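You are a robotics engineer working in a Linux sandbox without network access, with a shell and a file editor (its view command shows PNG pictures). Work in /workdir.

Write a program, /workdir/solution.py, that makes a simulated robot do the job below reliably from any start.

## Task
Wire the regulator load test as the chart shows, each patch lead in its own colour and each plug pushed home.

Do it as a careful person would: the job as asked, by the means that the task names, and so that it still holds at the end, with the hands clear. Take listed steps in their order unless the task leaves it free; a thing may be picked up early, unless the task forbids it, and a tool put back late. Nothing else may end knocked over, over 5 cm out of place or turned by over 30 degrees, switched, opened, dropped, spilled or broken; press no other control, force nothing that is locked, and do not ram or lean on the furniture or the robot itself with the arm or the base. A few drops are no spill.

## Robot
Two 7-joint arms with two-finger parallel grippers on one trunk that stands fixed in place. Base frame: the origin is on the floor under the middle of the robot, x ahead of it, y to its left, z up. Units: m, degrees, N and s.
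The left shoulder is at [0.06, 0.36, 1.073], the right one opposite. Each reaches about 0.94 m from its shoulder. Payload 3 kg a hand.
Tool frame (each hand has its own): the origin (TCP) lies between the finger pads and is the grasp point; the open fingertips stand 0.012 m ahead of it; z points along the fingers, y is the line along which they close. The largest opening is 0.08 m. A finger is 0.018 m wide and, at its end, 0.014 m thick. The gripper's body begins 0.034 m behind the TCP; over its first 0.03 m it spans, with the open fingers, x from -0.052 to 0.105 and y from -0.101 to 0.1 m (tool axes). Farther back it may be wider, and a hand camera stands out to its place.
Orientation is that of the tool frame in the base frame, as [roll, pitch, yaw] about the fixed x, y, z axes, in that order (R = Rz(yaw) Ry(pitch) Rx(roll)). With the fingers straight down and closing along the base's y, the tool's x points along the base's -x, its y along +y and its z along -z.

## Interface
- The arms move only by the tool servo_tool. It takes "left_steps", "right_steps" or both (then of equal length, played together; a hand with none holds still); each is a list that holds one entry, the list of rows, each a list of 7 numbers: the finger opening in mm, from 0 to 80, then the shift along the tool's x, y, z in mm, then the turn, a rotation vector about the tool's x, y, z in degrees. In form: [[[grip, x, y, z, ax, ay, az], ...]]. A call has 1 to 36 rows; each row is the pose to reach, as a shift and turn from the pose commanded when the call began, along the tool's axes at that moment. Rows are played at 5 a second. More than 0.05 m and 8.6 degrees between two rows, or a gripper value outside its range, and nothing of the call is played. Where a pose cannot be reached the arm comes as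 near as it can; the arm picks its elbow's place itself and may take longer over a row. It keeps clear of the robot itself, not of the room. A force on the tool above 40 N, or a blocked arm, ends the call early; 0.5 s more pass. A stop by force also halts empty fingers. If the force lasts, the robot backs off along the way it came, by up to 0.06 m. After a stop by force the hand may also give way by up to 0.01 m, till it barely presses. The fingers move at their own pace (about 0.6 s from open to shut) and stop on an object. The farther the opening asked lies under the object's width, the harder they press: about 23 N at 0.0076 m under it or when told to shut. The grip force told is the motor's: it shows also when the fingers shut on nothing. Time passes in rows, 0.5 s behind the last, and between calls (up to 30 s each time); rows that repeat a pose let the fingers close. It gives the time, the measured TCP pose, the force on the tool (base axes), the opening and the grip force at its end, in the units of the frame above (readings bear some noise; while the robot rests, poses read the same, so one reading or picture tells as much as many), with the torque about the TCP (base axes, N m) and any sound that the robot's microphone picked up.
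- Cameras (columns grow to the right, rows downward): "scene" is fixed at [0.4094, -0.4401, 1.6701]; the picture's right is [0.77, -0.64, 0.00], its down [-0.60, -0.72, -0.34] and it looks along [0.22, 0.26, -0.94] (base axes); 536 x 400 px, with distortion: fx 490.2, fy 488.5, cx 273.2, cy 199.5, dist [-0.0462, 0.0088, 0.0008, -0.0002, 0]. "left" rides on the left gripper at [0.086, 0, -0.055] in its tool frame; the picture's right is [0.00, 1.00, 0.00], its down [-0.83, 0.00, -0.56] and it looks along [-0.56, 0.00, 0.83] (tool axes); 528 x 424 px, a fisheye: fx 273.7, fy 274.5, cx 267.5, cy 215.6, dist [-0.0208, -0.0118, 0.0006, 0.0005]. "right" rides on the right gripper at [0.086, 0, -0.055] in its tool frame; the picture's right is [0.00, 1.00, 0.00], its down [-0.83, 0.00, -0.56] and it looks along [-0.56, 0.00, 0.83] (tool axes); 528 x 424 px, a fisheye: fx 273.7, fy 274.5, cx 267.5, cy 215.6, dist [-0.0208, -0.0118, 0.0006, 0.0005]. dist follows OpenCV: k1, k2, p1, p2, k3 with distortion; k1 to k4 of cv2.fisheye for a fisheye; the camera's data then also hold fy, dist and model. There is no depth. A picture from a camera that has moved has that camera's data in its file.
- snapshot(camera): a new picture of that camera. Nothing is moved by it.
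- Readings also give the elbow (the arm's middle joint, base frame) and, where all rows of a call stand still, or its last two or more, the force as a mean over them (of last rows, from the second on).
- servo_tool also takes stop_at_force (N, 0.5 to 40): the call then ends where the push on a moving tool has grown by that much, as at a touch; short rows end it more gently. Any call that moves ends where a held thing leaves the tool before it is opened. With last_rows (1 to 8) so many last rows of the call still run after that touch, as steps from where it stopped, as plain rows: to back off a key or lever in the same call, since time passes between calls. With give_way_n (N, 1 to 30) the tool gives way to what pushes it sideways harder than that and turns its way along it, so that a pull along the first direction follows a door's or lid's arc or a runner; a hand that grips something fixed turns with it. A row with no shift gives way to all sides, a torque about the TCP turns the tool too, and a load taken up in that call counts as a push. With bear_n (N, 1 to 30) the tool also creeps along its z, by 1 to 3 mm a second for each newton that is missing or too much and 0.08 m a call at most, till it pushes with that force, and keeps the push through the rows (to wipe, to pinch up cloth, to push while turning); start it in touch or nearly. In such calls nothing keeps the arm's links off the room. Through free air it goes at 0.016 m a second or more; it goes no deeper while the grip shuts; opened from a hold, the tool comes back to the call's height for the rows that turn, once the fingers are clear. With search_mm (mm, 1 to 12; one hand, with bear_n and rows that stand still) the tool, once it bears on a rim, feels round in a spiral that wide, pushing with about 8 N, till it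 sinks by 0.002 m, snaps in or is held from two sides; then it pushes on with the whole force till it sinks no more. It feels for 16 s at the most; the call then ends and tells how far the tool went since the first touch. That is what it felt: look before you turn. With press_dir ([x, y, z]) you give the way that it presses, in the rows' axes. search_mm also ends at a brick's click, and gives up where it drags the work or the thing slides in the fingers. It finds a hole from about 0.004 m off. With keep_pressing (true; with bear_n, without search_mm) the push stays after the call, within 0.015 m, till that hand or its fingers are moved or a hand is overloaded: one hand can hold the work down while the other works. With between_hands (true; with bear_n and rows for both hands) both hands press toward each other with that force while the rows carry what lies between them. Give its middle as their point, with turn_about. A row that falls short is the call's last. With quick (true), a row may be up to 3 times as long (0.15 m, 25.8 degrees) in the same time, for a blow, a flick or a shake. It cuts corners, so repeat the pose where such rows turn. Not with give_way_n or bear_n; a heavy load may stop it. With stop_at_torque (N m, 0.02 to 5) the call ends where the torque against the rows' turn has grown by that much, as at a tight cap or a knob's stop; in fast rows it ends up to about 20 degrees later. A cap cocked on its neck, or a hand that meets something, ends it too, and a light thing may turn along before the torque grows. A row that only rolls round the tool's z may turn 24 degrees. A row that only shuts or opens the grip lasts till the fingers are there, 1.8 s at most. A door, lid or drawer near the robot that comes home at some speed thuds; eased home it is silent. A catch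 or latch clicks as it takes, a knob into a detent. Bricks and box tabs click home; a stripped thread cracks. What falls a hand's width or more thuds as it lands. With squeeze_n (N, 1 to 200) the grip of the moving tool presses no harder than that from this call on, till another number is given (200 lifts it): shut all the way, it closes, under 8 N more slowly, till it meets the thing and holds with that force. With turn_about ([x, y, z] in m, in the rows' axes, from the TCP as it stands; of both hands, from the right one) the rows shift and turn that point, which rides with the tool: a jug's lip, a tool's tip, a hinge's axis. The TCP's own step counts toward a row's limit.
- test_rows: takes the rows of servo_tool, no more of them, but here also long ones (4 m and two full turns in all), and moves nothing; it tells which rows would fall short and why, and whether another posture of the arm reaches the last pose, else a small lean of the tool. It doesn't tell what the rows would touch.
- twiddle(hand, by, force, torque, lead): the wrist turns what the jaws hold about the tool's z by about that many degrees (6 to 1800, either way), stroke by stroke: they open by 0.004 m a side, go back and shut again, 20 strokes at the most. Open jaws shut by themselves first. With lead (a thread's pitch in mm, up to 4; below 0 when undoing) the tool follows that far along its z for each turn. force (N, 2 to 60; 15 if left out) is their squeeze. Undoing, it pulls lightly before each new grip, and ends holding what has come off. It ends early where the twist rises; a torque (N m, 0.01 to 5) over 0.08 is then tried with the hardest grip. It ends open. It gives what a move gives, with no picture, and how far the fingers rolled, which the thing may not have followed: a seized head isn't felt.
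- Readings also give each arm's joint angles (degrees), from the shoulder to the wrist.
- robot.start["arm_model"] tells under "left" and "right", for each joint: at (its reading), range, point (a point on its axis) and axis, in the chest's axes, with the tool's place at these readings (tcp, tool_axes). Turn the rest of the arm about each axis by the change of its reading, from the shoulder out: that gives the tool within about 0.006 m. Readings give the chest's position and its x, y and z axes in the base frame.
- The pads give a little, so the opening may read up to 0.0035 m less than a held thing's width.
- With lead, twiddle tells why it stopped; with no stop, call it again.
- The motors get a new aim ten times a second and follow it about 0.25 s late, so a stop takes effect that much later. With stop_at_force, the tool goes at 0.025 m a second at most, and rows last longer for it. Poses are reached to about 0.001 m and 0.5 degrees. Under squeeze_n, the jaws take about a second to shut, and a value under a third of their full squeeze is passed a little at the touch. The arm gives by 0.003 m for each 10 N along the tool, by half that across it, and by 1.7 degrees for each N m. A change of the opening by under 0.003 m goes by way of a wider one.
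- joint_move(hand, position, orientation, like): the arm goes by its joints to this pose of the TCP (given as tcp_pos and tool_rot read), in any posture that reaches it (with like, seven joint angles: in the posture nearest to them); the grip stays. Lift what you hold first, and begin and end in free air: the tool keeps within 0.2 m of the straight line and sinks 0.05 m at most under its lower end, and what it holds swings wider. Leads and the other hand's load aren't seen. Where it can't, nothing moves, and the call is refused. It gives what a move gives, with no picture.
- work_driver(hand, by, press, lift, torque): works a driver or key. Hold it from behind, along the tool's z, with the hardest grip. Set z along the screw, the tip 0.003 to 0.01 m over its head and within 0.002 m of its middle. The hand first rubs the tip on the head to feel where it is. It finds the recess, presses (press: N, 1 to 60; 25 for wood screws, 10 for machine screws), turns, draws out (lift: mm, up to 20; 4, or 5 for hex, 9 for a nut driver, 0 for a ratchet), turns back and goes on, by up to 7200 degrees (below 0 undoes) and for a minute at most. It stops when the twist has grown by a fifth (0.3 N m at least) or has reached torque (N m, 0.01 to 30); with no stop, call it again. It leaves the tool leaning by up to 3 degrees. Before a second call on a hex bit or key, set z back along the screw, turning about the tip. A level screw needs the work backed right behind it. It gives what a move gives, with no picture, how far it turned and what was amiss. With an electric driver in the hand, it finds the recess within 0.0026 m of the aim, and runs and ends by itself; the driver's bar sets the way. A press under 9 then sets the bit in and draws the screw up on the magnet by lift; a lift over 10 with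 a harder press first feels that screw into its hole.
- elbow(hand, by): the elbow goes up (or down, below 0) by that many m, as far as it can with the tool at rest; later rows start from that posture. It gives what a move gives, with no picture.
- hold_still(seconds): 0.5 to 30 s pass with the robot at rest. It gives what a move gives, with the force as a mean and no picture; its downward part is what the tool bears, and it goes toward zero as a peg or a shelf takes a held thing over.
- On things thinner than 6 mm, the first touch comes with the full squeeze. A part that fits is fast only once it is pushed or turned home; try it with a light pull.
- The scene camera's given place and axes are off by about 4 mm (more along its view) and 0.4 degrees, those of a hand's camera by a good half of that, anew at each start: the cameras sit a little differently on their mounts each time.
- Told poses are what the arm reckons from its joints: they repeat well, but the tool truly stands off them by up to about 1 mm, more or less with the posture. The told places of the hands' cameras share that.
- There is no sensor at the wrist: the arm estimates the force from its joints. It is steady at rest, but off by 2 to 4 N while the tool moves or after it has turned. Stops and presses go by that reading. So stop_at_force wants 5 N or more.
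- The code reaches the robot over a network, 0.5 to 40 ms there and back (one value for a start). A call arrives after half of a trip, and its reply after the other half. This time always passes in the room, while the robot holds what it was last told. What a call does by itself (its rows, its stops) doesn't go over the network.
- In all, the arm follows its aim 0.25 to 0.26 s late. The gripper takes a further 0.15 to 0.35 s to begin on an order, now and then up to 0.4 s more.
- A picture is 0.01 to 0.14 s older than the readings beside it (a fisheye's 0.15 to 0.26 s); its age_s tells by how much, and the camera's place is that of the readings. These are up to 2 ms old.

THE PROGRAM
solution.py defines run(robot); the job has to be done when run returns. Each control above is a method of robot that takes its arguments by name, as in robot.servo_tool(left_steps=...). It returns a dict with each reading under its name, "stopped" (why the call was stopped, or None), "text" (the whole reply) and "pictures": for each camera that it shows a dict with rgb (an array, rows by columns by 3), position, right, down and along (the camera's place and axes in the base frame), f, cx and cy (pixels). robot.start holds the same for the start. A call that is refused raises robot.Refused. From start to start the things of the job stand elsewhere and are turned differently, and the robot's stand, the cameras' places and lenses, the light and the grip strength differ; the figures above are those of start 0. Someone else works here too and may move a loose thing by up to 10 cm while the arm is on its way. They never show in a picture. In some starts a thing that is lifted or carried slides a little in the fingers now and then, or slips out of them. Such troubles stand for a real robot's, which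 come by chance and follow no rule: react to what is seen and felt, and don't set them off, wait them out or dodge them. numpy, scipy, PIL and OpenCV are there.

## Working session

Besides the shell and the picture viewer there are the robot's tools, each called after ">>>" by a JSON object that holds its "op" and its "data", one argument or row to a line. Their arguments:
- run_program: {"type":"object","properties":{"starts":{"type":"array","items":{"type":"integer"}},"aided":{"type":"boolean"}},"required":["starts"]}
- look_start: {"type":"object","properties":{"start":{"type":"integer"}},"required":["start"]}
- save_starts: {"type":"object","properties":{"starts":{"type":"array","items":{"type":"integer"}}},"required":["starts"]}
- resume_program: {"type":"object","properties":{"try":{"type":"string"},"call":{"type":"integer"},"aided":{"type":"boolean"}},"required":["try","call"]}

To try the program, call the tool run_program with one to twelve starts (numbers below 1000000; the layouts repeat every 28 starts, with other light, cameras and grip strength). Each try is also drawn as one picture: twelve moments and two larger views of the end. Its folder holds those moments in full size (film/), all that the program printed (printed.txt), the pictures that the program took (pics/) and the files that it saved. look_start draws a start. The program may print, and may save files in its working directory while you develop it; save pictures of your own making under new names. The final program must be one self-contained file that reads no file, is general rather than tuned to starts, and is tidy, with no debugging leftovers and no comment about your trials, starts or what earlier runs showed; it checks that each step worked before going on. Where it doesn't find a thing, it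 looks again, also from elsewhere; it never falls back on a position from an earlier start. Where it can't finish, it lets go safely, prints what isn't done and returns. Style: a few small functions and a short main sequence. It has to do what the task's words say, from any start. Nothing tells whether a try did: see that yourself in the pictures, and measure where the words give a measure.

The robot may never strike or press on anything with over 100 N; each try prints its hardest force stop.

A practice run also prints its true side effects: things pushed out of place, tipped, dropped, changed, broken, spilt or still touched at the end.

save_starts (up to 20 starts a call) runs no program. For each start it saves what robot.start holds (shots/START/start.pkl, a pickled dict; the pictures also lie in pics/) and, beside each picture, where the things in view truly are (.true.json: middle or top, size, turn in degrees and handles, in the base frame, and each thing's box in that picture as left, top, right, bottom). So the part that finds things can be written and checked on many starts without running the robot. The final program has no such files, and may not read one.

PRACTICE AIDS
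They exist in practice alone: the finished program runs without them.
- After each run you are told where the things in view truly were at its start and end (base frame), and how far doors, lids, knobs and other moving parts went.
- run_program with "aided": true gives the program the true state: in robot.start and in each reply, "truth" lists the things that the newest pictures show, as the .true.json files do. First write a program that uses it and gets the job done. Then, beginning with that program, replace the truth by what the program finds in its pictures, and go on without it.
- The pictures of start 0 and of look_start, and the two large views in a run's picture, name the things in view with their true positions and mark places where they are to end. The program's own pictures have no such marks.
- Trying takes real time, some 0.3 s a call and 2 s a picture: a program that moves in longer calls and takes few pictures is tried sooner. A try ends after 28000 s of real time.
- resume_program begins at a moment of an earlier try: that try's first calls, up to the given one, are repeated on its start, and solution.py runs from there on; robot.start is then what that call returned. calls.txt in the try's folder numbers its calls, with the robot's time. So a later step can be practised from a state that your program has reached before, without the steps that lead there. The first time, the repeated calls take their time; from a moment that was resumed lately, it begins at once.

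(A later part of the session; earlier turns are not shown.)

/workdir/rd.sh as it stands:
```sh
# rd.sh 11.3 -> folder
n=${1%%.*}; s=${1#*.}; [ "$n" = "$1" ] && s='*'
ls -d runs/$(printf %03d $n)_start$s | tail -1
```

```bash
cd /workdir && sed -n 900,1400p main.py; cat devtail.py; cat fin.sh mk.sh
```

```text
    hand.feel(np.r_[(grasp.pos + 0.008 * unit(grasp.pos - grasp.via))[:2], height], grasp.rot)
    hand.feel(np.r_[grasp.pos[:2], height], grasp.rot)


def close_on(hand, plug, grasp):
    """Lowers the fingers round a plug and shuts them, once more and lower if they miss it."""
    if hand.move(grasp.via + 0.016 * UP, grasp.rot, grip=grasp.gap, step=4, stop_at_force=12):
        return False
    if np.any(grasp.via != grasp.pos):
        print("  slide%d" % round(1000 * np.linalg.norm(grasp.via - grasp.pos)))  # DEV
        slide_in(hand, grasp)
    for pos in (grasp.pos, grasp.pos - 0.004 * UP):
        touch = pos[2] - finger_drop(grasp.rot) < TABLE + 0.001
        stopped = hand.move(pos - 0.004 * touch * UP, grasp.rot, step=3, stop_at_force=8)
        if stopped and hand.pos[2] > pos[2] + 0.001:
            hand.move(pos, grasp.rot, step=1, stop_at_force=14)
        if hand.pos[2] > grasp.pos[2] + 0.004:
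            break
        hand.set_grip(0)
        if hand.holds():
            error = hand.pos[2] - finger_drop(hand.rot) - TABLE
            hand.held = in_tool(plug, hand.pos - error * UP * bool(touch and stopped and error < 0.001), hand.rot)
            return True
        hand.set_grip(grasp.gap)
        if touch:
            break
    return False


def pick(hand, bench, colour, plug, grasp):
    """Takes a plug; tells whether it is now held ready for plugging in."""
    for _ in range(2):
        print("  grasp cost %.2f" % grasp.cost, grasp.pos.round(4), "gap", round(grasp.gap), "lean", round(lean(in_tool(plug, grasp.pos, grasp.rot))), "tilt", round(np.degrees(np.arcsin(grasp.rot[2, 0]))))  # DEV
        bench.tried.append(planned := grasp)
        hand.rise(grasp.pos[2] + 0.085)
        plug = look_closely(hand, bench, colour, plug, planned)
        grasp = plug and best_grasp(hand, bench, colour, plug, planned)
        if grasp is None:
            return False
        if alike(grasp, planned):
            break
    else:
        hand.rise(grasp.pos[2] + 0.07)
        go(hand, bench, grasp.pos + 0.07 * UP, grasp.rot)
    print("  grasp cost %.2f" % grasp.cost, grasp.pos.round(4), "gap", round(grasp.gap), "lean", round(lean(in_tool(plug, grasp.pos, grasp.rot))), "tilt", round(np.degrees(np.arcsin(grasp.rot[2, 0]))))  # DEV
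    if not close_on(hand, plug, grasp):
        return False
    bench.tried.pop()
    square = plug.axis[2] == 0 and abs(lean(hand.held) - LEAN) < 2 and abs(plug.axis @ hand.rot[:, 1]) < 0.1
    return square or lean_over(hand, bench, colour, plug)


def rake(hand, bench, plug):
    """Draws a plug away from the rig's foot by its pin, with the edge of the shut fingers."""
    def edge_at(x, past, height, tilt=-31):
        rot = attitude(bench.yaw, tilt)
        return bench.world([x, y + past * plug.axis @ bench.rot[:, 1], TABLE + height]) - rot @ [0.009, 0, 0.012], rot

    y = max(bench.local(plug.tip)[1], WALL + 0.125)
    print("  rake")  # DEV
    go(hand, bench, *station(hand, bench, -0.13, y, 0.92, -10))
    hand.set_grip(4)
    go(hand, bench, *edge_at(-0.09, 0.004, 0.06, -20))
    for stop in ((-0.037, 0.004, 0.025), (-0.0365, 0.004, 0.0035), (-0.05, -0.002, 0.0045), (-0.1, -0.02, 0.006, -20)):
        hand.move(*edge_at(*stop), step=1, stop_at_force=10)


def clear_places(bench, colour, plug):
    """Places on the table where the hand can lean over a plug, best first."""
    anchors = [bench.socket(name) for name in bench.filled(colour)]
    obstacles, own = cv2.dilate(bench.obstacles(), disc(0.01)), bench.clutter[colour]
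    own[own < TABLE + 0.01] = 0
    clutter = cv2.dilate(bench.clutter_round(colour, plug), disc(0.012))
    spots = bench.world(lattice(np.arange(FRONT_EDGE + 0.05, -0.1, 0.012), np.arange(-0.25, 0.3, 0.012),
                                TABLE + RADIUS).reshape(-1, 3))
    bearing, places = np.degrees(np.arctan2(*(spots - SHOULDER).T[1::-1])), []
    for yaw in bench.yaw + np.array([0, -15, 15, -30, 30, -45, 45]):
        axis, rot = direction(yaw, 0), attitude(yaw, 90 - LEAN)
        pos = grasp_place(Plug(spots + MIDDLE * axis, axis), rot)
        points = pos[:, None] + hand_points(14) @ rot.T
        bed = spots[:, None] + np.arange(-0.04, 0.03, 0.002)[:, None] * axis - RADIUS * UP
        cost = (np.log1p(crowding(bench, clutter, points) + crowding(bench, clutter, bed)) / 50
                + np.linalg.norm(spots - middle(plug), axis=1) / 2 + np.abs(yaw - bearing) / 1000)
        fits = in_reach(pos, rot) & np.all(points[..., 2] > bench.lookup(obstacles, points), 1)
        for anchor in anchors:
            lead = (spots - 0.025 * axis - anchor)[:, :2]
            fits &= np.linalg.norm(lead, axis=1) < 0.19
            cost += 0.1 * (1 - unit(lead) @ axis[:2])
        places += [(c, Plug(spot + MIDDLE * axis, axis)) for c, spot in zip(cost[fits], spots[fits])]
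    return [place for _, place in sorted(places, key=lambda item: item[0])]


def laying_pose(held, place):
    """The pose that lays the held plug on a place, as flat as the hand can."""
    yaw, angle = yaw_pitch(place.axis)[0], lean(held)
    if angle < -20:
        rot = attitude(min(yaw + 180, 170), np.clip(-90 - angle, -25, 90 - LEAN))
    else:
        rot = attitude(yaw, np.clip(90 - angle, -25, 90 - LEAN))
    plug = Plug(rot @ held.tip, rot @ held.axis)
    pos = middle(place) - middle(plug)
    pos[2] = TABLE + 0.0005 + max(-lowest(plug), finger_drop(rot))
    return pos, rot


def set_on_table(hand, bench, colour, origin):
    """Brings the held plug down on a clear place near its origin."""
    hand.rise(bench.headroom(hand.pos, min(hand.pos[2] + 0.04, 0.87)))
    poses = [laying_pose(hand.held, place) for place in clear_places(bench, colour, origin)[:200:8] + [origin]]
    pos, rot = next(((pos, rot) for pos, rot in poses if hand.reaches(pos - 0.005 * UP, rot)), poses[-1])
    print("  lay", pos.round(3), Rotation.from_matrix(rot).as_euler("xyz", degrees=True).round())  # DEV
    over = np.r_[pos[:2], max(hand.pos[2], pos[2] + 0.03)]
    go(hand, bench, over, hand.rot if hand.reaches(over, hand.rot) else rot)
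    go(hand, bench, pos + 0.025 * UP, rot)
    hand.feel(pos, rot)


def lean_over(hand, bench, colour, origin):
    """Holds the plug lightly on the table while the hand leans over its lead; tells whether it could.

    A plug that is held the wrong way round is only laid there.
    """
    set_on_table(hand, bench, colour, origin)
    held = hand.held
    if lean(held) < 0 or not hand.holds():
        hand.let_go()
        return False
    yaw = yaw_pitch(hand.rot @ held.axis)[0]
    rot = attitude(yaw, 90 - LEAN)
    spot = (hand.pos + hand.rot @ middle(held))[:2]
    pos = grasp_place(lying(np.r_[spot, TABLE + RADIUS, yaw, 0]), rot)
    hand.squeeze(3)
    hand.move(pos, rot, step=1)
    hand.move(pos - 0.004 * UP, rot, step=2, stop_at_force=8)
    hand.squeeze(200)
    needed = np.interp(lean(held), (LEAN, 70, 90, 120), (0.0086, 0.0117, 0.012, 0.015))
    raised = max(needed - held.tip @ np.cross(held.axis, [0, 1, 0]), 0) + max(hand.pos[2] - pos[2] - 0.001, 0)
    plug = lying(np.r_[spot, TABLE + RADIUS + raised, yaw, -np.degrees(np.arctan(raised / 0.014))])
    hand.held = in_tool(plug, hand.pos, hand.rot)
    return hand.holds()


# ---------------------------------------------------------------- plugging in

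def over_socket(bench, name, held, height, before=0.0):
    """The pose that holds the plug upright, its tip this far over and before a socket."""
    rot = attitude(bench.yaw, -min(lean(held), LEAN + 1))
    return bench.socket(name) + bench.rot @ [-before, 0, height] - rot @ held.tip, rot


def well_held(hand, colour):
    """Checks the plug's place in the fingers by a picture; tells whether it can be plugged in so."""
    score, held = fit_held(hand.look(masked=False), colour, hand)
    if score > 0.33:
        hand.held = held
    return score > 0.33 and abs(lean(held) - LEAN) < 20 and held.tip @ held.axis > 0.026


def aim(hand, bench, name, before=0.0):
    """Brings the pin close over the panel, this far before the socket."""
    if hand.depth() > -0.002:
        hand.move(hand.pos + (hand.depth() + 0.004) * UP, step=5)
    for height in (0.005, 0.003):
        hand.move(*over_socket(bench, name, hand.held, height, before), step=5)


def peck(hand):
    """Lowers the pin gently; tells how deep it got."""
    hand.tare = hand.force
    hand.move(hand.pos + (hand.depth() - 0.008) * UP, step=2, stop_at_force=7)
    return hand.depth()


def find_hole(hand, bench, name):
    """Pecks along the line on which a plug can swing in the fingers, and feels round where it dips."""
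    depths = {}
    for before in np.array([0, -1, 1, -2, 2, -3, -4, 3, -5, -6]) * 0.0022:
        if before:
            aim(hand, bench, name, before)
        depths[before] = peck(hand)
        deepest = max(depths, key=depths.get)
        on_panel = [depth for depth in depths.values() if depth > depths[deepest] - 0.0025]
        if depths[deepest] > min(0.0025, min(on_panel) + 0.0009):
            break
    else:
        deepest = -0.002
    print("  pecks", [round(float(d) * 1000, 1) for d in depths.values()])  # DEV
    if deepest != before:
        aim(hand, bench, name, deepest)
        peck(hand)
    if hand.depth() < 0.005:
        hand.press(6, 4)
        print("  searched", round(hand.depth() * 1000, 1))  # DEV
    return 0.0022 < hand.depth() < 0.0135 or "snap" in hand.heard


def straighten(hand, bench, name):
    """Stands a plug upright whose tip is in the socket, letting it swing in a light grip."""
    held, axis = hand.held, -UP @ hand.rot
    upright = Plug(held.tip + (held.tip - PINCH) @ held.axis * (axis - held.axis), axis)
    shift = (bench.socket(name) - hand.pos - hand.rot @ upright.tip) @ bench.rot[:, 0]
    if abs(shift) > 0.003:
        print("  straighten", round(shift * 1000, 1))  # DEV
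        hand.held = upright
        hand.squeeze(5)
        hand.move(hand.pos + shift * bench.rot[:, 0] - max(0.006 - hand.depth(), 0) * UP, step=0.5)
        hand.squeeze(200)


def push(hand):
    """Pushes the plug to its socket's bottom, yielding sideways lest it jam; tells whether it is home."""
    for _ in range(16):
        *side, down = hand.force - hand.tare
        if hand.depth() > PIN + 0.005 or down > (16 if "snap" in hand.heard else 21) and np.hypot(*side) < 2.5:
            break
        hand.nudge(np.r_[np.clip(side, -8, 8) * 0.13, -np.clip((25 - down) / 5, 0, 2.5)])
    print("  pushed", _, round(hand.depth() * 1000, 1), (hand.force - hand.tare).round(1), hand.heard.split())  # DEV
    home = "snap" in hand.heard and hand.depth() > PIN - 0.0017
    hand.nudge(-1000 * hand.shortfall)
    return home


def full_hold():
    return hold(LEAN - 8, 0.005, 0.002)


def face(hand, bench, name):
    """Brings the hand close before the plug in a socket."""
    pos, rot = over_socket(bench, name, full_hold(), -PIN)
    hand.let_go()
    go(hand, bench, *station(hand, bench, -0.13, SOCKETS[name], 0.88, -15))
    hand.travel(pos - 0.05 * rot[:, 2], rot)


def regrip(hand, bench, name, sunk):
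    """Takes a full hold of a plug that stands this deep in its socket; tells whether it could."""
    hand.let_go()
    for _ in range(2):
        for _ in range(2):
            hand.feel(*over_socket(bench, name, full_hold(), -sunk))
        hand.tare, hand.held = hand.force, full_hold()
        hand.set_grip(0)
        if hand.holds():
            return True
        hand.let_go()
    return False


def leave(hand):
    """Lets go of a plug in its socket and backs off along the fingers, where no lead can hook them."""
    hand.let_go()
    hand.feel(hand.pos - 0.05 * hand.rot[:, 2])


def gauge(hand, bench, colour, name):
    """Notes how far a plug stands out of its socket, after another push if in doubt; NaN if it isn't there."""
    out = seating([hand.look()], colour, bench.socket(name))
    if not out <= SNUG and regrip(hand, bench, name, PIN - np.nan_to_num(out)):
        hand.heard = ""
        push(hand)
        leave(hand)
        out = seating([hand.look()], colour, bench.socket(name), clarity=0.6)
        out = out if "pop" in hand.heard else np.nan_to_num(out)
    bench.proud[name] = out > PROUD
    bench.plugged = bench.plugged - {name} if np.isnan(out) else bench.plugged | {name}
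    return out


def brush(hand, bench, name, stroke):
    """Shoves a lead off the socket with the plug, and stays low so that it can't spring back under it."""
    pos, rot = over_socket(bench, name, hand.held, 0.0005)
    for point in [(*stroke[0], 17)] + [(*point, 0) for point in stroke] + [(0, 0, 1)]:
        hand.feel(pos + bench.rot @ point / 1000, rot)


def insert(hand, bench, name):
    """Puts the held plug into the socket under it; tells whether it was heard to snap in."""
    hand.heard = ""
    if find_hole(hand, bench, name):
        straighten(hand, bench, name)
        if not push(hand) and regrip(hand, bench, name, min(hand.depth(), 0.012)):
            push(hand)
    return "snap" in hand.heard


def draw(hand):
    hand.move(hand.pos + (hand.depth() + 0.018) * UP, step=3)


def unplug(hand, bench, name, out):
    """Draws a plug that stands this far out of its socket; tells whether it could."""
    if not regrip(hand, bench, name, PIN - out):
        return False
    bench.plugged.remove(name)
    draw(hand)
    return True


def seat(hand, bench, colour, name):
    """Inserts the held plug till it is seen to be home; if it won't go in, it stays in the hand."""
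    for retries in range(5):
        if not (hand.holds() and well_held(hand, colour)):
            return
        if retries:
            brush(hand, bench, name, STROKES[(retries - 1) % len(STROKES)])
        else:
            aim(hand, bench, name)
        if insert(hand, bench, name):
            leave(hand)
            out = gauge(hand, bench, colour, name)
            if not (out > PROUD and retries < 4 and unplug(hand, bench, name, out)):
                return
        else:
            draw(hand)


def carry(hand, bench, colour, strip):
    """Lifts the held plug. A free lead is drawn clear of the others and let down on that strip of the table."""
    hand.rise(0.82)
    x, y, _ = np.clip(bench.local(hand.pos), [-0.2, -0.25, 0], [-0.12, 0.25, 0])
    free = len(bench.vacant(colour)) == 2
    for stop in [(-0.24, y, 1.12), (-0.24, strip, 1.12), (-0.19, strip, 0.92)] if free else [(x, y, 0.85)]:
        if hand.holds():
            go(hand, bench, *station(hand, bench, *stop, 10))


def plug_in(hand, bench, colour, name):
    """Carries the held plug to its socket, from the side where a free lead is to trail, and seats it."""
    strip, bench.last_seen[colour] = bench.clear_strip(colour, name), bench.socket(name)
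    side = 0.05 * np.sign(strip - SOCKETS[name]) * (len(bench.vacant(colour)) - 1)
    carry(hand, bench, colour, strip)
    if hand.holds():
        go(hand, bench, *station(hand, bench, -0.13, SOCKETS[name] + side, 0.857, -15))
        hand.travel(*over_socket(bench, name, hand.held, 0.018))
        seat(hand, bench, colour, name)


def recheck(hand, bench, colour, name):
    """Looks closely at a socket; strikes off a plug that has come out, and reseats one that stands proud."""
    face(hand, bench, name)
    out = gauge(hand, bench, colour, name)
    if out > PROUD and unplug(hand, bench, name, out):
        seat(hand, bench, colour, name)


# ---------------------------------------------------------------- the job

def socket_for(bench, colour, plug, plugs):
    """The left plug of a lead goes to its left socket, so that the lead isn't twisted."""
    vacant = bench.vacant(colour)
    left = np.cross(sum(p.axis for p in plugs), UP)
    return vacant[0] if all(middle(plug) @ left >= middle(p) @ left for p in plugs) else vacant[-1]


def advance(hand, bench, colour):
    """Takes the loose plug of a lead that is easiest to take and plugs it in, or lays it better."""
    for plugs in seek(hand, bench, colour):
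        options = [(plug, grasp, socket_for(bench, colour, plug, plugs))
                   for plug in plugs if (grasp := best_grasp(hand, bench, colour, plug))]
        print(colour, "ranked", [(bench.local(middle(p)).round(3).tolist(), yaw_pitch(p.axis).round().tolist()) for p in plugs])  # DEV
        if plugs and bench.at_foot(middle(plugs[0])) and all(grasp.cost > 3 for _, grasp, _ in options):
            return rake(hand, bench, plugs[0])
        if options:
            plug, grasp, name = min(options, key=lambda option: option[1].cost + 2 * abs(SOCKETS[option[2]]))
            bench.last_seen[colour] = middle(plug)
            return pick(hand, bench, colour, plug, grasp) and plug_in(hand, bench, colour, name)
    return start_over(hand, bench, colour)


def start_over(hand, bench, colour):
    """Moves a lead's one seated plug to its other socket, which lays the loose end elsewhere."""
    for name, other in zip(bench.filled(colour), bench.vacant(colour)):
        face(hand, bench, name)
        out = gauge(hand, bench, colour, name)
        if name in bench.plugged and unplug(hand, bench, name, out):
            plug_in(hand, bench, colour, other)


def tidy_up(hand, bench, colour):
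    """Leaves the hand clear of the leads and empty."""
    get_clear(hand, bench)
    if hand.held and 0.001 < hand.gap < 0.017:
        with suppress(Blocked):
            set_on_table(hand, bench, colour, lying(np.r_[hand.pos[:2], TABLE + RADIUS, bench.yaw, 0]))
    hand.let_go()
    get_clear(hand, bench)


def attempt(step, hand, bench, colour, *details):
    """Does a step as far as it goes, then tidies up."""
    with suppress(Blocked):
        step(hand, bench, colour, *details)
    with suppress(Blocked):
        tidy_up(hand, bench, colour)


def wire(hand, bench):
    """Works through the leads; one that keeps failing waits till the others have had their turn."""
    tries = Counter()
    while todo := [colour for colour in CHART if bench.vacant(colour) and tries[colour] < 12]:
        colour = min(todo, key=lambda lead: tries[lead] // 7)
        tries[colour] += 1
        before = len(bench.plugged)  # DEV
        attempt(start_over if tries[colour] == 6 else advance, hand, bench, colour)
        print("==", colour, sorted(bench.plugged), len(bench.plugged) > before)  # DEV


def inspect(hand, bench):
    """Looks along the sockets, and closely at each plug that doesn't seem to be home."""
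    views = [look_from(hand, bench, -0.15, y, 0.86, -25) for y in np.linspace(-0.2, 0.2, 5)]
    for colour, name in [(colour, name) for colour in CHART for name in CHART[colour] if name in bench.plugged]:
        if bench.proud[name] or not seating(views, colour, bench.socket(name)) <= SNUG:
            attempt(recheck, hand, bench, colour, name)


def run(robot):
    Hand(robot, "left").move(np.array([0.38, 0.5, 1.1]), attitude(0, 0))
    hand = Hand(robot, "right")
    bench = survey(robot, hand)
    if bench is None:
        print("Not done: the test rig wasn't found.")
        return
    for _ in range(3):
        wire(hand, bench)
        with suppress(Blocked):
            inspect(hand, bench)
            if not bench.undone():
                break
    with suppress(Blocked):
        go(hand, bench, *station(hand, bench, -0.2, 0, 0.95, -15))
    for colour, name in bench.undone():
        print(f"Not done: the {colour} lead isn't home in {name}.")


# ---- development logging
import builtins, pickle, time as _time, traceback
_LOG = []
_OUT = open("log.txt", "w")
def print(*a):
    builtins.print(*a, file=_OUT, flush=True)
    if str(a[0]).startswith(("Not done", "SUM")): builtins.print(*a)
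class _Proxy:
    def __init__(s, robot):
        s.r = robot; s.start = robot.start; s.Refused = robot.Refused; s.n = 0; s.last = robot.start; s.truth = []
    def __getattr__(s, name):
        def call(**kw):
            if s.last["time_s"] > 2400 and name != "snapshot": raise TimeoutError
            try: r = getattr(s.r, name)(**kw); s.n += 1
            except s.Refused as e:
                print("  REFUSED", name, str(e)[:200]); raise
            if "right_tcp_pos" in r:
                s.last = r
                o = {k: v for k, v in kw.items() if "steps" not in k and k not in ("press_dir", "hand", "position", "orientation", "like")}
                print("    #%d t%.0f" % (s.n, r["time_s"]), name[:5], r["right_tcp_pos"], r["right_tool_rot"], "F", r["right_contact_force"], "gap", r["right_finger_gap"], "q", [round(x) for x in r["right_joint angles"]], o or "", r.get("heard", ""), (r["stopped"] or "")[:90 if "limit" not in (r["stopped"] or "") else 400], [l for l in r["text"].split("\n") if "short" in l] or "")
            elif name == "snapshot":
                p = r["pictures"][kw["camera"]]
                s.truth = [t for t in r.get("truth", []) if "plug" in t["name"]]
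                _LOG.append(dict(n=s.n, pic={k: v for k, v in p.items() if k != "rgb"}, truth=r.get("truth"), pos=s.last["right_tcp_pos"], rot=s.last["right_tool_rot"], gap=s.last["right_finger_gap"]))
                print("    #%d snap %d" % (s.n, len(_LOG) - 1))
            elif "short" in r["text"]:
                print("    #%d" % s.n, r["text"][:170])
            return r
        return call
def _near(colour, c):
    T = [t for t in _P.truth if t["name"].startswith(colour)]
    return min(T, key=lambda t: np.linalg.norm(np.array(t["centre"]) - c)) if T else None
def _report(tag, colour, plug):
    c = plug.tip - 0.027 * plug.axis; t = _near(colour, c)
    if t: print("  TRUE", tag, colour, "err", ((c - t["centre"]) * 1000).round(1), "pitch %.1f true %d" % (yaw_pitch(plug.axis)[1], 90 - t["tilt"]), "yaw %.1f true %.0f" % (yaw_pitch(plug.axis)[0], t["yaw"] + 90))
_fit_held, _look_closely, _run, _survey = fit_held, look_closely, run, survey
def fit_held(view, colour, hand):
    out = _fit_held(view, colour, hand)
    _LOG[-1].update(held=tuple(hand.held), colour=colour)
    for tag, h in (("prior", hand.held), ("held", out[1])):
        _report(tag, colour, Plug(hand.pos + hand.rot @ h.tip, hand.rot @ h.axis))
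    return out
class Blocked(Exception):
    def __init__(s): print("  BLOCKED", [f.name for f in traceback.extract_stack()[-5:-1]])
def look_closely(hand, bench, colour, plug, grasp):
    out = _look_closely(hand, bench, colour, plug, grasp)
    _LOG[-1].update(close=tuple(plug), colour=colour)
    _report("far", colour, plug)
    if out: _report("close", colour, out)
    return out
_META = {}
def survey(robot, hand):
    out = _survey(robot, hand)
    _META.update(mount=hand.mount, bench=(*out.origin[:2], out.yaw))
    return out
def run(robot):
    global _P
    _P = _Proxy(robot); t0 = _time.process_time()
    try: _run(_P)
    except Exception: print("SUM crash", traceback.format_exc())
    _P.snapshot(camera="right")
    print("SUM z", sorted(t["centre"][2] for t in _P.truth if t["centre"][2] != 0.799), len(_P.truth))
    _P.snapshot(camera="scene")
    print("SUM cpu %.0f calls %d pics %d" % (_time.process_time() - t0, _P.n, len(_LOG)), " ".join(l.split()[1][:3] + ("+" if "True" in l else "-") for l in open("log.txt") if l.startswith("==")))
    pickle.dump((_META, _LOG), open("log.pkl", "wb"))
grep -v "# DEV" main.py > final.py && cp final.py solution.py
cat main.py devtail.py > solution.py
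```

```bash
cd /workdir && cat at.py | head -50; ls runs/053*/ | head -30; for s in 1014 1023; do f=$(ls -d runs/053*/*$s* 2>/dev/null); echo $f; done
```

```text
"""at.py RUN [all|a-b] : one line per (failed) attempt."""
import sys,re,os
def attempts(run):
    d=os.popen('sh rd.sh %s'%run).read().strip(); out=[]; cur=[]; snap=0; s0=0
    def nums(l): return re.findall(r'-?\d+\.?\d*(?:e-?\d+)?',l)
    for l in open(d+'/log.txt'):
        l=l.rstrip(); w=l.split()
        if not w: continue
        if l.startswith('    #'):
            if w[1]=='snap': snap=int(w[2])
            else:
                if 'pop' in w: cur.append('POP')
                if 'thud' in l: cur.append('THUD')
                if 'stopped' in l and not re.search('as much as was asked|search_mm',l): cur.append('STOP'+w[0]+':'+l.split('hand):')[-1][:28].strip().replace(' ','_'))
            continue
        if w[0]=='==':
            out.append((w[-1]=='True',f'[{s0}-{snap}] {w[1][:3]} '+' '.join(cur))); cur=[]; s0=snap+1
        elif 'ranked' in w:
            m=re.findall(r'\(\[(.*?)\], \[(.*?)\]\)',l)
            cur.append('R'+''.join('(%s;%s)'%(','.join(str(round(float(x)*1000)) for x in a.split(',')),','.join(str(round(float(x))) for x in b.split(','))) for a,b in m))
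        elif w[0]=='grasp': cur.append('G%s/g%s/l%s/t%s'%(w[2][:-1],w[-5],w[-3],w[-1]))
        elif w[0]=='close': cur.append('C'+w[2][1:])
        elif w[0]=='TRUE' and w[1] in('close','held'):
            n=nums(l); cur.append('e(%s;p%d/%s)'%(','.join(str(round(float(x))) for x in n[:3]),round(float(n[3])),n[4]))
        elif w[0]=='lay': cur.append('lay')
        elif w[0]=='held':
            n=nums(l); cur.append('H%s(%s)/%s(%s)'%(n[0][1:4],n[1],n[5][1:4],n[8]))
        elif w[0]=='pecks': cur.append('pk'+','.join(nums(l)))
        elif w[0] in('searched','straighten'): cur.append(w[0][:3]+w[1])
        elif w[0]=='pushed': n=nums(l); cur.append('push%s:%s:%s%s'%(n[0],n[1],round(float(n[4])),'S'*('snap' in l)))
        elif w[0]=='BLOCKED': cur.append('BLOCKED:'+'>'.join(re.findall(r"'(\w+)'",l)[-3:]))
        elif w[0]=='seating': cur.append('%s:%s/%s/%s'%(w[1][:3],w[2][1:],w[3][:3],w[4]))
        elif w[0] not in('cand','TRUE','calib','SUM'): cur.append(re.sub(r'np.float64|\s+','',l)[:40])
    out.append((False,f'[{s0}-{snap}] end '+' '.join(cur)))
    return out
if __name__=='__main__':
  for run in sys.argv[1].split(','):
    print('---',run); prev=None
    for k,(ok,t) in enumerate(attempts(run)):
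        a=sys.argv[2] if len(sys.argv)>2 else ''
        if '-' in a:
            x,y=map(int,a.split('-')); show=x<=k<=y
        else: show=a=='all' or not ok or re.search('POP|THUD|STOP|CAUGHT|BLOCKED',t)
        if show: print(k,'+' if ok else '-',t[:int(os.environ.get('W',330))])
runs/053_start1012/:
calls.txt
film
film.png
log.pkl
log.txt
pics
printed.txt
solution.py

runs/053_start1013/:
calls.txt
film
film.png
log.pkl
log.txt
pics
printed.txt
solution.py

runs/053_start1014/:
calls.txt
film
film.png
log.pkl
log.txt
pics
printed.txt
solution.py
```

```bash
cd /workdir && W=420 python3 at.py 53.1014,53.1023,53.1013; cat seg.sh; cat mm.py
```

```text
--- 53.1014
1 - [13-18] bla R R(-38,55,768;-33,34) G2.2/g26/l55/t0 C.34
2 - [19-37] bla R R R R R R R R R R R R bla:.98/-/0.0 POP H.60(-0.1)/.60(2.3) pk5.5 push10:15.6:23S bla:.98/-/-0.2
7 - [62-68] end R(-137,116,757;-24,1) G0.5/g22/l69/t20 C.79 G0.0/g22/l70/t20 lay H.51(8.7)/.45(5.7) pk1.9,2.0,2.1,2.0,1.8,1.9,1.8,7.5 str7.6 push11:16.7:24 File"solution.py",line1392,inrun try:_run(_P) ~~~~^^^^ File"solution.py",line1323,inrun wire(hand,bench) ~~~~^^^^^^^^^^^^^ File"solution.py",line1303,inwire attempt(start_overiftries[colour]==6else ~~~~~~~^^^^^^^^^^^^^^^^^^^^^^^^^^^^^^^^^ File"solution.py",line1291,in
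--- 53.1023
2 - [19-22] red R(-99,-94,756;-1,-4)(-106,-128,756;-7,-1) G2.1/g22/l91/t0 C.74 G1.4/g22/l90/t0 slide50
3 - [23-26] red THUD R(-117,-134,757;61,-4)(-96,-146,757;42,-1) G1.7/g22/l74/t20 C.76 G1.6/g22/l70/t20 slide35
4 - [27-30] red R(-113,-175,756;35,-2)(-128,-164,757;58,-6) G1.1/g22/l62/t30 C.68 G0.4/g22/l60/t30
5 - [31-34] red R(-113,-175,756;34,-2)(-129,-165,757;58,-6) G0.7/g22/l76/t20 C.72 G0.7/g22/l70/t20
6 - [35-38] red R(-128,-165,757;59,-1)(-113,-175,756;34,0) G1.7/g22/l90/t0 C.68 G1.0/g22/l90/t0
7 - [39-38] red 
8 - [39-42] red R(-114,-175,756;34,-2)(-129,-166,758;58,-3) G1.6/g22/l113/t-20 C.71 G1.3/g22/l100/t-10
10 - [49-50] yel R(-41,-4,758;-82,5) rake STOP#345:the_force_on_the_tool_passe
11 - [51-52] yel R(-43,-5,758;-82,11) rake
15 + [71-79] blu R(-151,-261,756;33,0)(-175,-224,756;30,0) G0.1/g22/l50/t40 C.75 G-0.5/g22/l50/t40 lay H.47(2.4)/.45(-31.5) pk6.5 push14:15.0:24S blu:.81/-/2.8 push7:14.3:21 blu:.76/-/2.6 POP H.56(-0.6)/.55(1.7) pk1.5,0.1 sea10.5 push10:15.5:22S blu:.81/-/-0.3
16 - [80-83] blu R(-143,-160,756;44,-1) G0.9/g22/l81/t10 C.77 G0.2/g22/l80/t10
17 - [84-87] blu R(-144,-160,757;44,0) G2.1/g22/l110/t-20 C.78 G1.7/g22/l110/t-20
18 - [88-95] end R(-144,-160,759;45,2) G2.1/g22/l58/t30 C.76 G2.0/g22/l80/t10 slide35 lay H.40(12.2)/.37(23.3) pk3.1 sea15.9 H.43(0.2)/.40(19.1) pk7.1 push10:21.0:16 File"solution.py",line1392,inrun try:_run(_P) ~~~~^^^^ File"solution.py",line1323,inrun wire(hand,bench) ~~~~^^^^^^^^^^^^^ File"solution.py",line1303,inwire attempt(start_overiftries[colour]==6else ~~~~~~~^^^^^^^^^^^^^^^^^^^^^^^^^^^^^^^^^ File"solution.py",li
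--- 53.1013
2 - [19-22] red R(-192,-100,757;76,3)(-207,-84,756;40,0) G1.1/g22/l37/t50 C.71 G0.5/g22/l48/t50 slide35
3 - [23-26] red R(-187,-128,759;102,-3)(-208,-129,756;63,0) G1.1/g22/l43/t50 C.64 G0.6/g22/l53/t50 slide20
4 - [27-30] red R(-185,-161,757;96,4)(-168,-150,760;134,-15) G1.0/g22/l46/t40 C.68 G0.3/g22/l40/t50 slide35
5 - [31-34] red R(-186,-190,757;91,-3)(-187,-191,770;96,41) G0.0/g22/l39/t10 C.69 G0.6/g22/l60/t30 slide35
6 - [35-38] red R(-188,-201,757;76,-3)(-163,-204,760;130,-18) G1.4/g22/l43/t50 C.73 G0.7/g22/l40/t50 slide35
7 - [39-38] red 
8 - [39-42] red R(-197,-226,759;77,15)(-173,-229,760;127,-19) G1.0/g22/l45/t30 C.69 G0.1/g22/l40/t50 slide20
12 - [63-64] gre R(-37,-70,771;49,42) rake
14 - [71-76] blu R(-204,-287,756;-15,2)(-194,-275,758;-5,-5) G5.8/g65/l66/t20 C.63 G5.4/g65/l60/t30 lay H.52(12.8)/.45(1.5) pk0.0,0.3,0.4,0.6,0.9,1.1 sea12.2 str-3.8 push8:21.1:17 push10:18.2:23 H.23(-1.5)/.28(62.9) lay
19 - [101-110] end bla:.96/-/-0.1 bla:.98/-/0.1 red:.69/-/0.7 red:.88/-/0.6 red:.9/-/0.2 yel:.85/-/1.4 yel:.85/-/0.9 push8:15.2:24 yel:.86/-/0.5 yel:.67/-/-0.1 gre:.86/-/0.4 gre:.88/-/0.5 blu:.82/-/0.1 blu:.7/-/0.3
# seg.sh RUN snapA snapB
d=$(sh rd.sh $1)
awk -v a=$2 -v b=$3 '/ snap [0-9]/{s=$3} s>=a && s<b {print}' $d/log.txt | sed 's/np.float64//g; s/\(\.[0-9][0-9][0-9][0-9]\)[0-9]*/\1/g; s/,//g; s/  */ /g' | cut -c1-${4:-210}
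"""mm.py RUN:k,RUN:k,... cols scale"""
import sys
from rl import *
R={}; ims=[]; lab=[]
for a in sys.argv[1].split(','):
    if ':' in a: run,k=a.split(':')
    else: k=a
    r=R.setdefault(run,Run(run)); im=r.img(int(k)); ims.append(im if 'scene' in r.files[int(k)] else im[::-1,::-1].copy()); lab.append(run+':'+k)
mont(ims,'v/a.png',int(sys.argv[2]) if len(sys.argv)>2 else 3,float(sys.argv[3]) if len(sys.argv)>3 else 0.8,lab)
```

```bash
cd /workdir && sh seg.sh 53.1023 22 23 200; echo; sh seg.sh 53.1023 30 31 200; echo; sh seg.sh 53.1023 83 84 200; echo;  sh seg.sh 53.1023 92 95 200
```

```text
 #144 snap 22
 close red 0.74 [ 0.6594 -0.308 0.7557] [-6.4 0. ]
 grasp cost 1.42 [ 0.6581 -0.3078 0.7665] gap 22 lean 90 tilt 0
 #145 t208 servo [0.708 -0.3134 0.7823] [179.9 0.0 173.3] F [-1.5 0.2 0.1] gap 0.0222 q [0 42 4 103 -4 36 14] {'stop_at_force': 12} 
 slide50
 #146 t210 servo [0.7073 -0.3135 0.7667] [179.8 0.0 173.9] F [-1.2 -0.2 4.4] gap 0.0222 q [0 44 4 102 -5 34 13] {'stop_at_force': 8} 
 #147 t213 servo [0.6505 -0.3068 0.7675] [-179.8 -0.2 173.8] F [0.2 -0.2 -0.9] gap 0.0222 q [1 37 4 116 -5 28 15] {'stop_at_force': 10} 
 #148 t214 servo [0.6579 -0.3087 0.7672] [179.8 0.1 173.2] F [-0.2 0.3 -0.8] gap 0.0222 q [1 38 4 114 -5 28 15] {'stop_at_force': 10} 
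 #149 t215 servo [0.6586 -0.3068 0.7673] [-179.6 0.1 173.7] F [0.3 -1.5 -1.3] gap 0.0222 q [2 38 3 114 -5 28 15] {'stop_at_force': 8} 
 #150 t216 servo [0.6586 -0.3072 0.7674] [-179.7 0.1 173.6] F [-0.2 -0.2 0.5] gap 0.0026 q [2 38 3 114 -5 28 15] 
 #151 t217 servo [0.6586 -0.3071 0.7671] [-179.7 0.1 173.6] F [0.3 -0.5 -0.6] gap 0.0216 q [2 38 3 114 -5 28 15] 
 #152 t218 servo [0.6586 -0.307 0.7627] [-179.7 0.1 173.7] F [-0.2 0.6 0.3] gap 0.0216 q [2 38 3 114 -5 28 15] {'stop_at_force': 8} stopped in row 3 (right hand): the force on the tool changed by as m
 #153 t220 servo [0.6585 -0.307 0.7627] [-179.7 0.1 173.6] F [0.2 1.6 -0.1] gap 0.0042 q [2 38 3 114 -5 28 15] 
 #154 t221 servo [0.6586 -0.307 0.7627] [-179.7 0.1 173.7] F [-0.1 1.3 -0.3] gap 0.0222 q [2 38 3 114 -5 28 15] 
 #155 t225 servo [0.6579 -0.3074 0.8399] [-179.7 0.2 173.7] F [0.8 0.1 -1.4] gap 0.0222 q [1 28 4 116 -4 35 14] {'stop_at_force': 10} 
 #156 t230 servo [0.6267 -0.3078 0.9197] [179.7 9.8 180.0] F [-1.0 -0.4 -0.7] gap 0.0222 q [-1 12 6 130 -4 28 8] {'stop_at_force': 10} 
 #157 t231 servo [0.6267 -0.3078 0.9199] [179.7 9.8 180.0] F [-1.9 -0.9 1.1] gap 0.0202 q [-1 12 6 130 -4 28 8] 
== red ['IN -' 'SUPPLY -'] False
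 #158 t233 joint [0.6355 -0.3681 0.9396] [-179.8 -5.0 179.8] F [-0.9 -0.1 2.5] gap 0.0202 q [-5 16 4 116 -2 52 1] 
 #159 t234 servo [0.6354 -0.3681 0.9399] [-179.7 -5.1 179.8] F [-1.4 -0.5 1.4] gap 0.0801 q [-5 16 4 116 -2 52 1] thud 
 #160 t235 hold_ [0.6354 -0.3681 0.9399] [-179.7 -5.1 179.8] F [-1.6 -0.6 1.3] gap 0.0801 q [-5 16 4 116 -2 52 1] {'seconds': 0.6} 

 #205 snap 30
 close red 0.68 [ 0.652 -0.3557 0.7556] [35.3 0. ]
 grasp cost 0.45 [ 0.65 -0.3572 0.7665] gap 22 lean 60 tilt 30
 #206 t303 servo [0.6501 -0.3573 0.7822] [179.9 -30.1 -145.0] F [0.9 1.2 -1.6] gap 0.0218 q [8 46 -5 93 -12 68 -23] {'stop_at_force': 12} 
 #207 t305 servo [0.6503 -0.357 0.7767] [179.8 -29.8 -144.6] F [-0.3 -0.9 1.4] gap 0.0218 q [8 46 -4 93 -12 68 -24] {'stop_at_force': 8} stopped in row 5 (right hand): the force on the tool changed by
 #208 t307 servo [0.6503 -0.3572 0.7766] [179.3 -29.8 -144.3] F [1.1 0.1 0.2] gap 0.0218 q [8 46 -4 93 -12 68 -24] {'stop_at_force': 14} stopped in row 8 (right hand): the force on the tool changed by
 #209 t310 servo [0.65 -0.3568 0.8403] [179.9 -29.7 -144.6] F [1.1 1.3 -2.1] gap 0.0218 q [9 39 -4 94 -12 73 -24] {'stop_at_force': 10} 
 #210 t312 servo [0.6499 -0.3568 0.8401] [179.9 -29.8 -144.6] F [0.8 1.2 -2.1] gap 0.0198 q [9 39 -4 94 -12 73 -24] 
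== red ['IN -' 'SUPPLY -'] False
 #211 t313 joint [0.6353 -0.4153 0.9399] [-179.8 -4.9 180.0] F [0.9 1.1 0.1] gap 0.0198 q [-8 17 3 116 -2 52 -4] 
 #212 t315 servo [0.6355 -0.4152 0.9399] [-179.8 -4.9 180.0] F [1.1 0.0 -1.0] gap 0.0801 q [-8 17 3 116 -2 52 -4] 
 #213 t316 hold_ [0.6355 -0.4152 0.94] [-179.8 -4.9 180.0] F [0.4 -0.3 -1.3] gap 0.0801 q [-8 17 3 116 -2 52 -4] {'seconds': 0.6} 

 #703 snap 83
 close blue 0.77 [ 0.6224 -0.3402 0.7564] [45.2 1.4]
 grasp cost 0.29 [ 0.6228 -0.3399 0.767 ] gap 22 lean 80 tilt 10
 #704 t1094 servo [0.6228 -0.3405 0.7832] [179.8 -10.0 -135.0] F [1.0 0.3 0.8] gap 0.0222 q [5 33 -2 117 -9 38 -34] {'stop_at_force': 12} 
 #705 t1096 servo [0.6232 -0.3399 0.7758] [180.0 -10.0 -134.6] F [-0.6 1.0 -1.5] gap 0.0222 q [5 34 -2 117 -10 37 -34] {'stop_at_force': 8} stopped in row 6 (right hand): the force on the tool changed
 #706 t1098 servo [0.6237 -0.3395 0.7756] [-179.5 -9.7 -134.9] F [0.5 -1.4 0.2] gap 0.0222 q [5 34 -2 117 -10 36 -34] {'stop_at_force': 14} stopped in row 8 (right hand): the force on the tool changed
 #707 t1102 servo [0.6231 -0.339 0.8394] [180.0 -10.1 -134.8] F [-1.4 1.0 -0.8] gap 0.0222 q [5 26 -1 118 -9 44 -35] {'stop_at_force': 10} 
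 #708 t1103 servo [0.6242 -0.3393 0.8668] [-178.3 -3.6 -149.9] F [0.8 -1.8 -0.2] gap 0.0222 q [5 21 -2 122 -4 39 -24] {'stop_at_force': 10} 
 #709 t1105 servo [0.6245 -0.3391 0.8926] [-177.9 3.5 -164.9] F [0.2 0.2 2.1] gap 0.0222 q [6 16 -4 127 -1 32 -12] {'stop_at_force': 10} 
 #710 t1107 servo [0.6259 -0.3386 0.9202] [179.7 9.9 -179.7] F [-0.9 -1.2 0.3] gap 0.0222 q [7 12 -5 131 2 27 0] {'stop_at_force': 10} 
 #711 t1109 servo [0.6258 -0.3386 0.9201] [179.7 9.9 179.8] F [-0.2 -1.3 1.5] gap 0.0202 q [7 12 -5 131 2 27 1] 
== blue ['IN +' 'IN -' 'LOAD +' 'METER COM' 'OUT +' 'OUT -' 'SUPPLY -'] False
 #712 t1110 joint [0.6358 -0.2804 0.9396] [-179.8 -4.9 -179.9] F [0.0 -2.0 1.6] gap 0.0202 q [3 17 5 115 -1 53 8] 
 #713 t1112 servo [0.6357 -0.2805 0.9396] [-179.9 -5.0 -179.9] F [-0.1 -2.2 1.8] gap 0.0799 q [3 17 5 115 -1 53 8] 
 #714 t1113 hold_ [0.6357 -0.2805 0.9396] [-179.9 -5.0 -179.9] F [-0.3 -2.3 2.1] gap 0.0799 q [3 17 5 115 -1 53 8] {'seconds': 0.6} 

 #776 snap 92
 held fit [(0.403 [12.2 -0.0 0.0 -0.5]) (0.379 [10.3 -1.6 23.3 -0.5])]
 #777 t1208 servo [0.7573 -0.3908 0.8397] [179.7 40.1 179.5] F [-0.9 -0.7 -1.2] gap 0.011 q [-7 40 4 116 -1 -16 -3] 
 #778 t1209 servo [0.7561 -0.3894 0.837] [-179.9 39.6 -179.7] F [0.0 -1.2 0.8] gap 0.011 q [-6 41 4 116 -1 -16 -3] 
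 #779 t1211 servo [0.7569 -0.3895 0.8311] [-179.9 39.6 -179.7] F [0.3 -1.2 0.2] gap 0.011 q [-6 42 4 115 -1 -16 -3] {'stop_at_force': 7} stopped in row 6 (right hand): the force on the tool changed by
 pecks [3.1]
 #780 t1216 servo [0.7518 -0.3916 0.8185] [-179.9 38.1 -179.7] F [-0.3 0.6 -0.1] gap 0.011 q [-7 42 4 115 -2 -16 -3] {'bear_n': 6 'search_mm': 4} stopped in row 2 (right hand): it sank and bears again
 searched 15.9
 #781 t1219 servo [0.7522 -0.3913 0.8526] [-180.0 38.1 -179.7] F [-0.5 -0.7 -2.0] gap 0.011 q [-7 38 4 117 -2 -13 -3] 
 #782 t1220 hold_ [0.7522 -0.3913 0.8524] [-180.0 38.1 -179.7] F [-0.3 -0.2 -1.3] gap 0.011 q [-7 38 4 117 -2 -13 -3] {'seconds': 0.6} 
 #783 snap 93
 held fit [(0.433 [0.2 -0.0 -0.0 0.2]) (0.406 [-0.5 -3.3 19.1 0.2])]
 #784 t1221 servo [0.7568 -0.3901 0.8522] [-179.7 39.8 -179.9] F [-0.8 0.5 -1.1] gap 0.011 q [-6 39 4 117 -1 -15 -3] {'stop_at_force': 10} 
 #785 t1223 servo [0.7567 -0.3903 0.8341] [-179.7 39.8 -179.8] F [0.9 -0.4 0.9] gap 0.011 q [-6 41 3 116 -1 -16 -3] {'stop_at_force': 10} 
 #786 t1224 servo [0.7568 -0.3801 0.8353] [179.4 39.9 179.6] F [-1.7 -1.5 -0.8] gap 0.011 q [-5 41 4 116 -1 -16 -3] {'stop_at_force': 10} 
 #787 t1225 servo [0.7568 -0.3991 0.8352] [179.8 39.5 179.9] F [0.3 2.5 0.8] gap 0.011 q [-8 41 5 116 -2 -16 -3] {'stop_at_force': 10} 
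 #788 t1226 servo [0.757 -0.39 0.8347] [-179.7 39.8 -179.8] F [0.3 -0.7 0.2] gap 0.011 q [-6 41 3 116 -1 -16 -3] {'stop_at_force': 10} 
 #789 t1228 servo [0.7729 -0.3898 0.8337] [179.9 40.1 -180.0] F [-1.2 0.3 -1.1] gap 0.011 q [-6 43 4 112 -1 -15 -3] {'stop_at_force': 10} 
 #790 t1230 servo [0.732 -0.3892 0.8359] [-179.7 39.8 -179.8] F [1.8 0.1 -0.1] gap 0.011 q [-6 38 4 121 -1 -19 -3] {'stop_at_force': 10} 
 #791 t1232 servo [0.7566 -0.3898 0.8357] [-179.7 39.8 -179.8] F [-1.9 -0.3 0.1] gap 0.011 q [-6 41 3 116 -1 -16 -3] {'stop_at_force': 10} 
 #792 t1233 servo [0.7559 -0.3901 0.8272] [-180.0 39.8 -179.9] F [-2.5 2.6 3.9] gap 0.011 q [-6 42 4 115 -2 -17 -3] {'stop_at_force': 7} 
 pecks [7.1]
 #793 t1234 servo [0.7556 -0.3898 0.825] [-180.0 39.6 -179.9] F [-2.0 -0.5 4.9] gap 0.011 q [-6 42 4 115 -2 -17 -3] 
 #794 t1235 servo [0.7558 -0.3894 0.8229] [179.9 39.6 -179.9] F [-2.8 -0.5 5.5] gap 0.011 q [-7 43 4 115 -2 -17 -3] 
 #795 t1236 servo [0.7548 -0.3897 0.8199] [179.9 39.5 -179.9] F [-2.0 -1.0 4.9] gap 0.011 q [-6 43 4 115 -2 -17 -3] 
 #796 t1236 servo [0.7551 -0.3896 0.8181] [179.9 39.6 -179.9] F [-3.4 0.0 5.6] gap 0.011 q [-6 43 4 115 -2 -18 -3] 
 #797 t1237 servo [0.7557 -0.3898 0.8169] [179.9 39.7 -179.9] F [-3.4 0.8 8.2] gap 0.011 q [-6 44 4 115 -2 -18 -3] 
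 #798 t1238 servo [0.756 -0.3898 0.8166] [180.0 40.0 -179.9] F [-1.7 0.1 11.2] gap 0.011 q [-6 44 4 115 -2 -18 -3] 
 #799 t1238 servo [0.757 -0.3898 0.8162] [180.0 40.2 -179.9] F [-2.3 0.9 13.0] gap 0.011 q [-6 44 4 114 -2 -18 -3] 
 #800 t1239 servo [0.7576 -0.3898 0.8155] [180.0 40.4 -179.9] F [-0.6 0.8 15.3] gap 0.011 q [-6 44 4 114 -2 -19 -3] 
 #801 t1240 servo [0.7588 -0.3896 0.8144] [180.0 40.5 -179.9] F [2.2 0.0 16.0] gap 0.011 q [-6 44 4 114 -2 -19 -3] 
 #802 t1240 servo [0.7598 -0.3896 0.8132] [180.0 40.5 -179.9] F [3.3 -0.5 16.4] gap 0.011 q [-6 45 4 114 -2 -19 -3] 
 pushed 10 21.0 [ 5.2 -0.2 16.3] []
 #803 t1241 servo [0.76 -0.3896 0.8131] [179.9 39.8 -179.9] F [0.3 -0.9 3.2] gap 0.011 q [-6 45 4 114 -2 -18 -3] 
 #804 t1242 servo [0.7599 -0.3896 0.8119] [179.9 39.8 -179.9] F [-0.6 0.0 0.8] gap 0.02 q [-6 45 4 114 -2 -18 -3] 
 #805 t1243 servo [0.7647 -0.3903 0.8103] [-180.0 32.2 -180.0] F [1.2 0.3 -1.6] gap 0.02 q [-6 43 3 110 -1 -6 -3] {'stop_at_force': 10} 
 #806 t1244 servo [0.7631 -0.3895 0.8097] [179.9 31.7 -179.9] F [-0.9 -1.2 -0.6] gap 0.02 q [-6 43 3 111 -1 -5 -3] {'stop_at_force': 10} 
 #807 t1245 servo [0.7636 -0.3897 0.8098] [179.9 31.7 -179.9] F [-0.3 -2.1 -0.1] gap 0.0 q [-6 43 3 110 -1 -5 -3] 
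 #808 t1247 servo [0.7635 -0.3897 0.8098] [179.9 31.7 -179.9] F [-0.8 -1.8 -0.5] gap 0.0198 q [-6 43 3 110 -1 -5 -3] 
 #809 t1247 servo [0.7635 -0.3897 0.8099] [179.9 31.7 -179.9] F [-0.4 -0.1 0.0] gap 0.02 q [-6 43 3 110 -1 -5 -3] {'stop_at_force': 10} 
 #810 t1248 servo [0.7641 -0.3902 0.8102] [179.8 32.4 179.7] F [0.0 1.0 1.7] gap 0.02 q [-6 43 3 111 -1 -6 -3] {'stop_at_force': 10} 
 #811 t1249 servo [0.7641 -0.3905 0.8101] [179.8 32.4 179.7] F [1.4 1.8 0.8] gap 0.0 q [-6 43 3 111 -1 -6 -3] 
 #812 t1251 servo [0.764 -0.3905 0.8101] [179.8 32.4 179.7] F [1.6 0.9 -0.5] gap 0.02 q [-6 43 3 111 -1 -6 -3] 
SUM crash Traceback (most recent call last):
 File "solution.py" line 1392 in run
 try: _run(_P)
 ~~~~^^^^
 File "solution.py" line 1323 in run
 wire(hand bench)
 ~~~~^^^^^^^^^^^^^
 File "solution.py" line 1303 in wire
 attempt(start_over if tries[colour] == 6 else advance hand bench colour)
 ~~~~~~~^^^^^^^^^^^^^^^^^^^^^^^^^^^^^^^^^^^^^^^^^^^^^^^^^^^^^^^^^^^^^^^^^^^^
 File "solution.py" line 1291 in attempt
 step(hand bench colour *details)
 ~~~~^^^^^^^^^^^^^^^^^^^^^^^^^^^^^^^
 File "solution.py" line 1265 in advance
 return pick(hand bench colour plug grasp) and plug_in(hand bench colour name)
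 ~~~~~~~^^^^^^^^^^^^^^^^^^^^^^^^^^^
 File "solution.py" line 1234 in plug_in
 seat(hand bench colour name)
 ~~~~^^^^^^^^^^^^^^^^^^^^^^^^^^^
 File "solution.py" line 1213 in seat
 draw(hand)
 ~~~~^^^^^^
 File "solution.py" line 1186 in draw
 hand.move(hand.pos + (hand.depth() + 0.018) * UP step=3)
 ~~~~~~~~~~^^
 File "solution.py" line 693 in depth
 return PANEL - (self.pos + self.rot @ self.held.tip)[2]
 ^^^^^^^^^^^^^
AttributeError: 'NoneType' object has no attribute 'tip'

 #813 snap 94
SUM z [] 0
```

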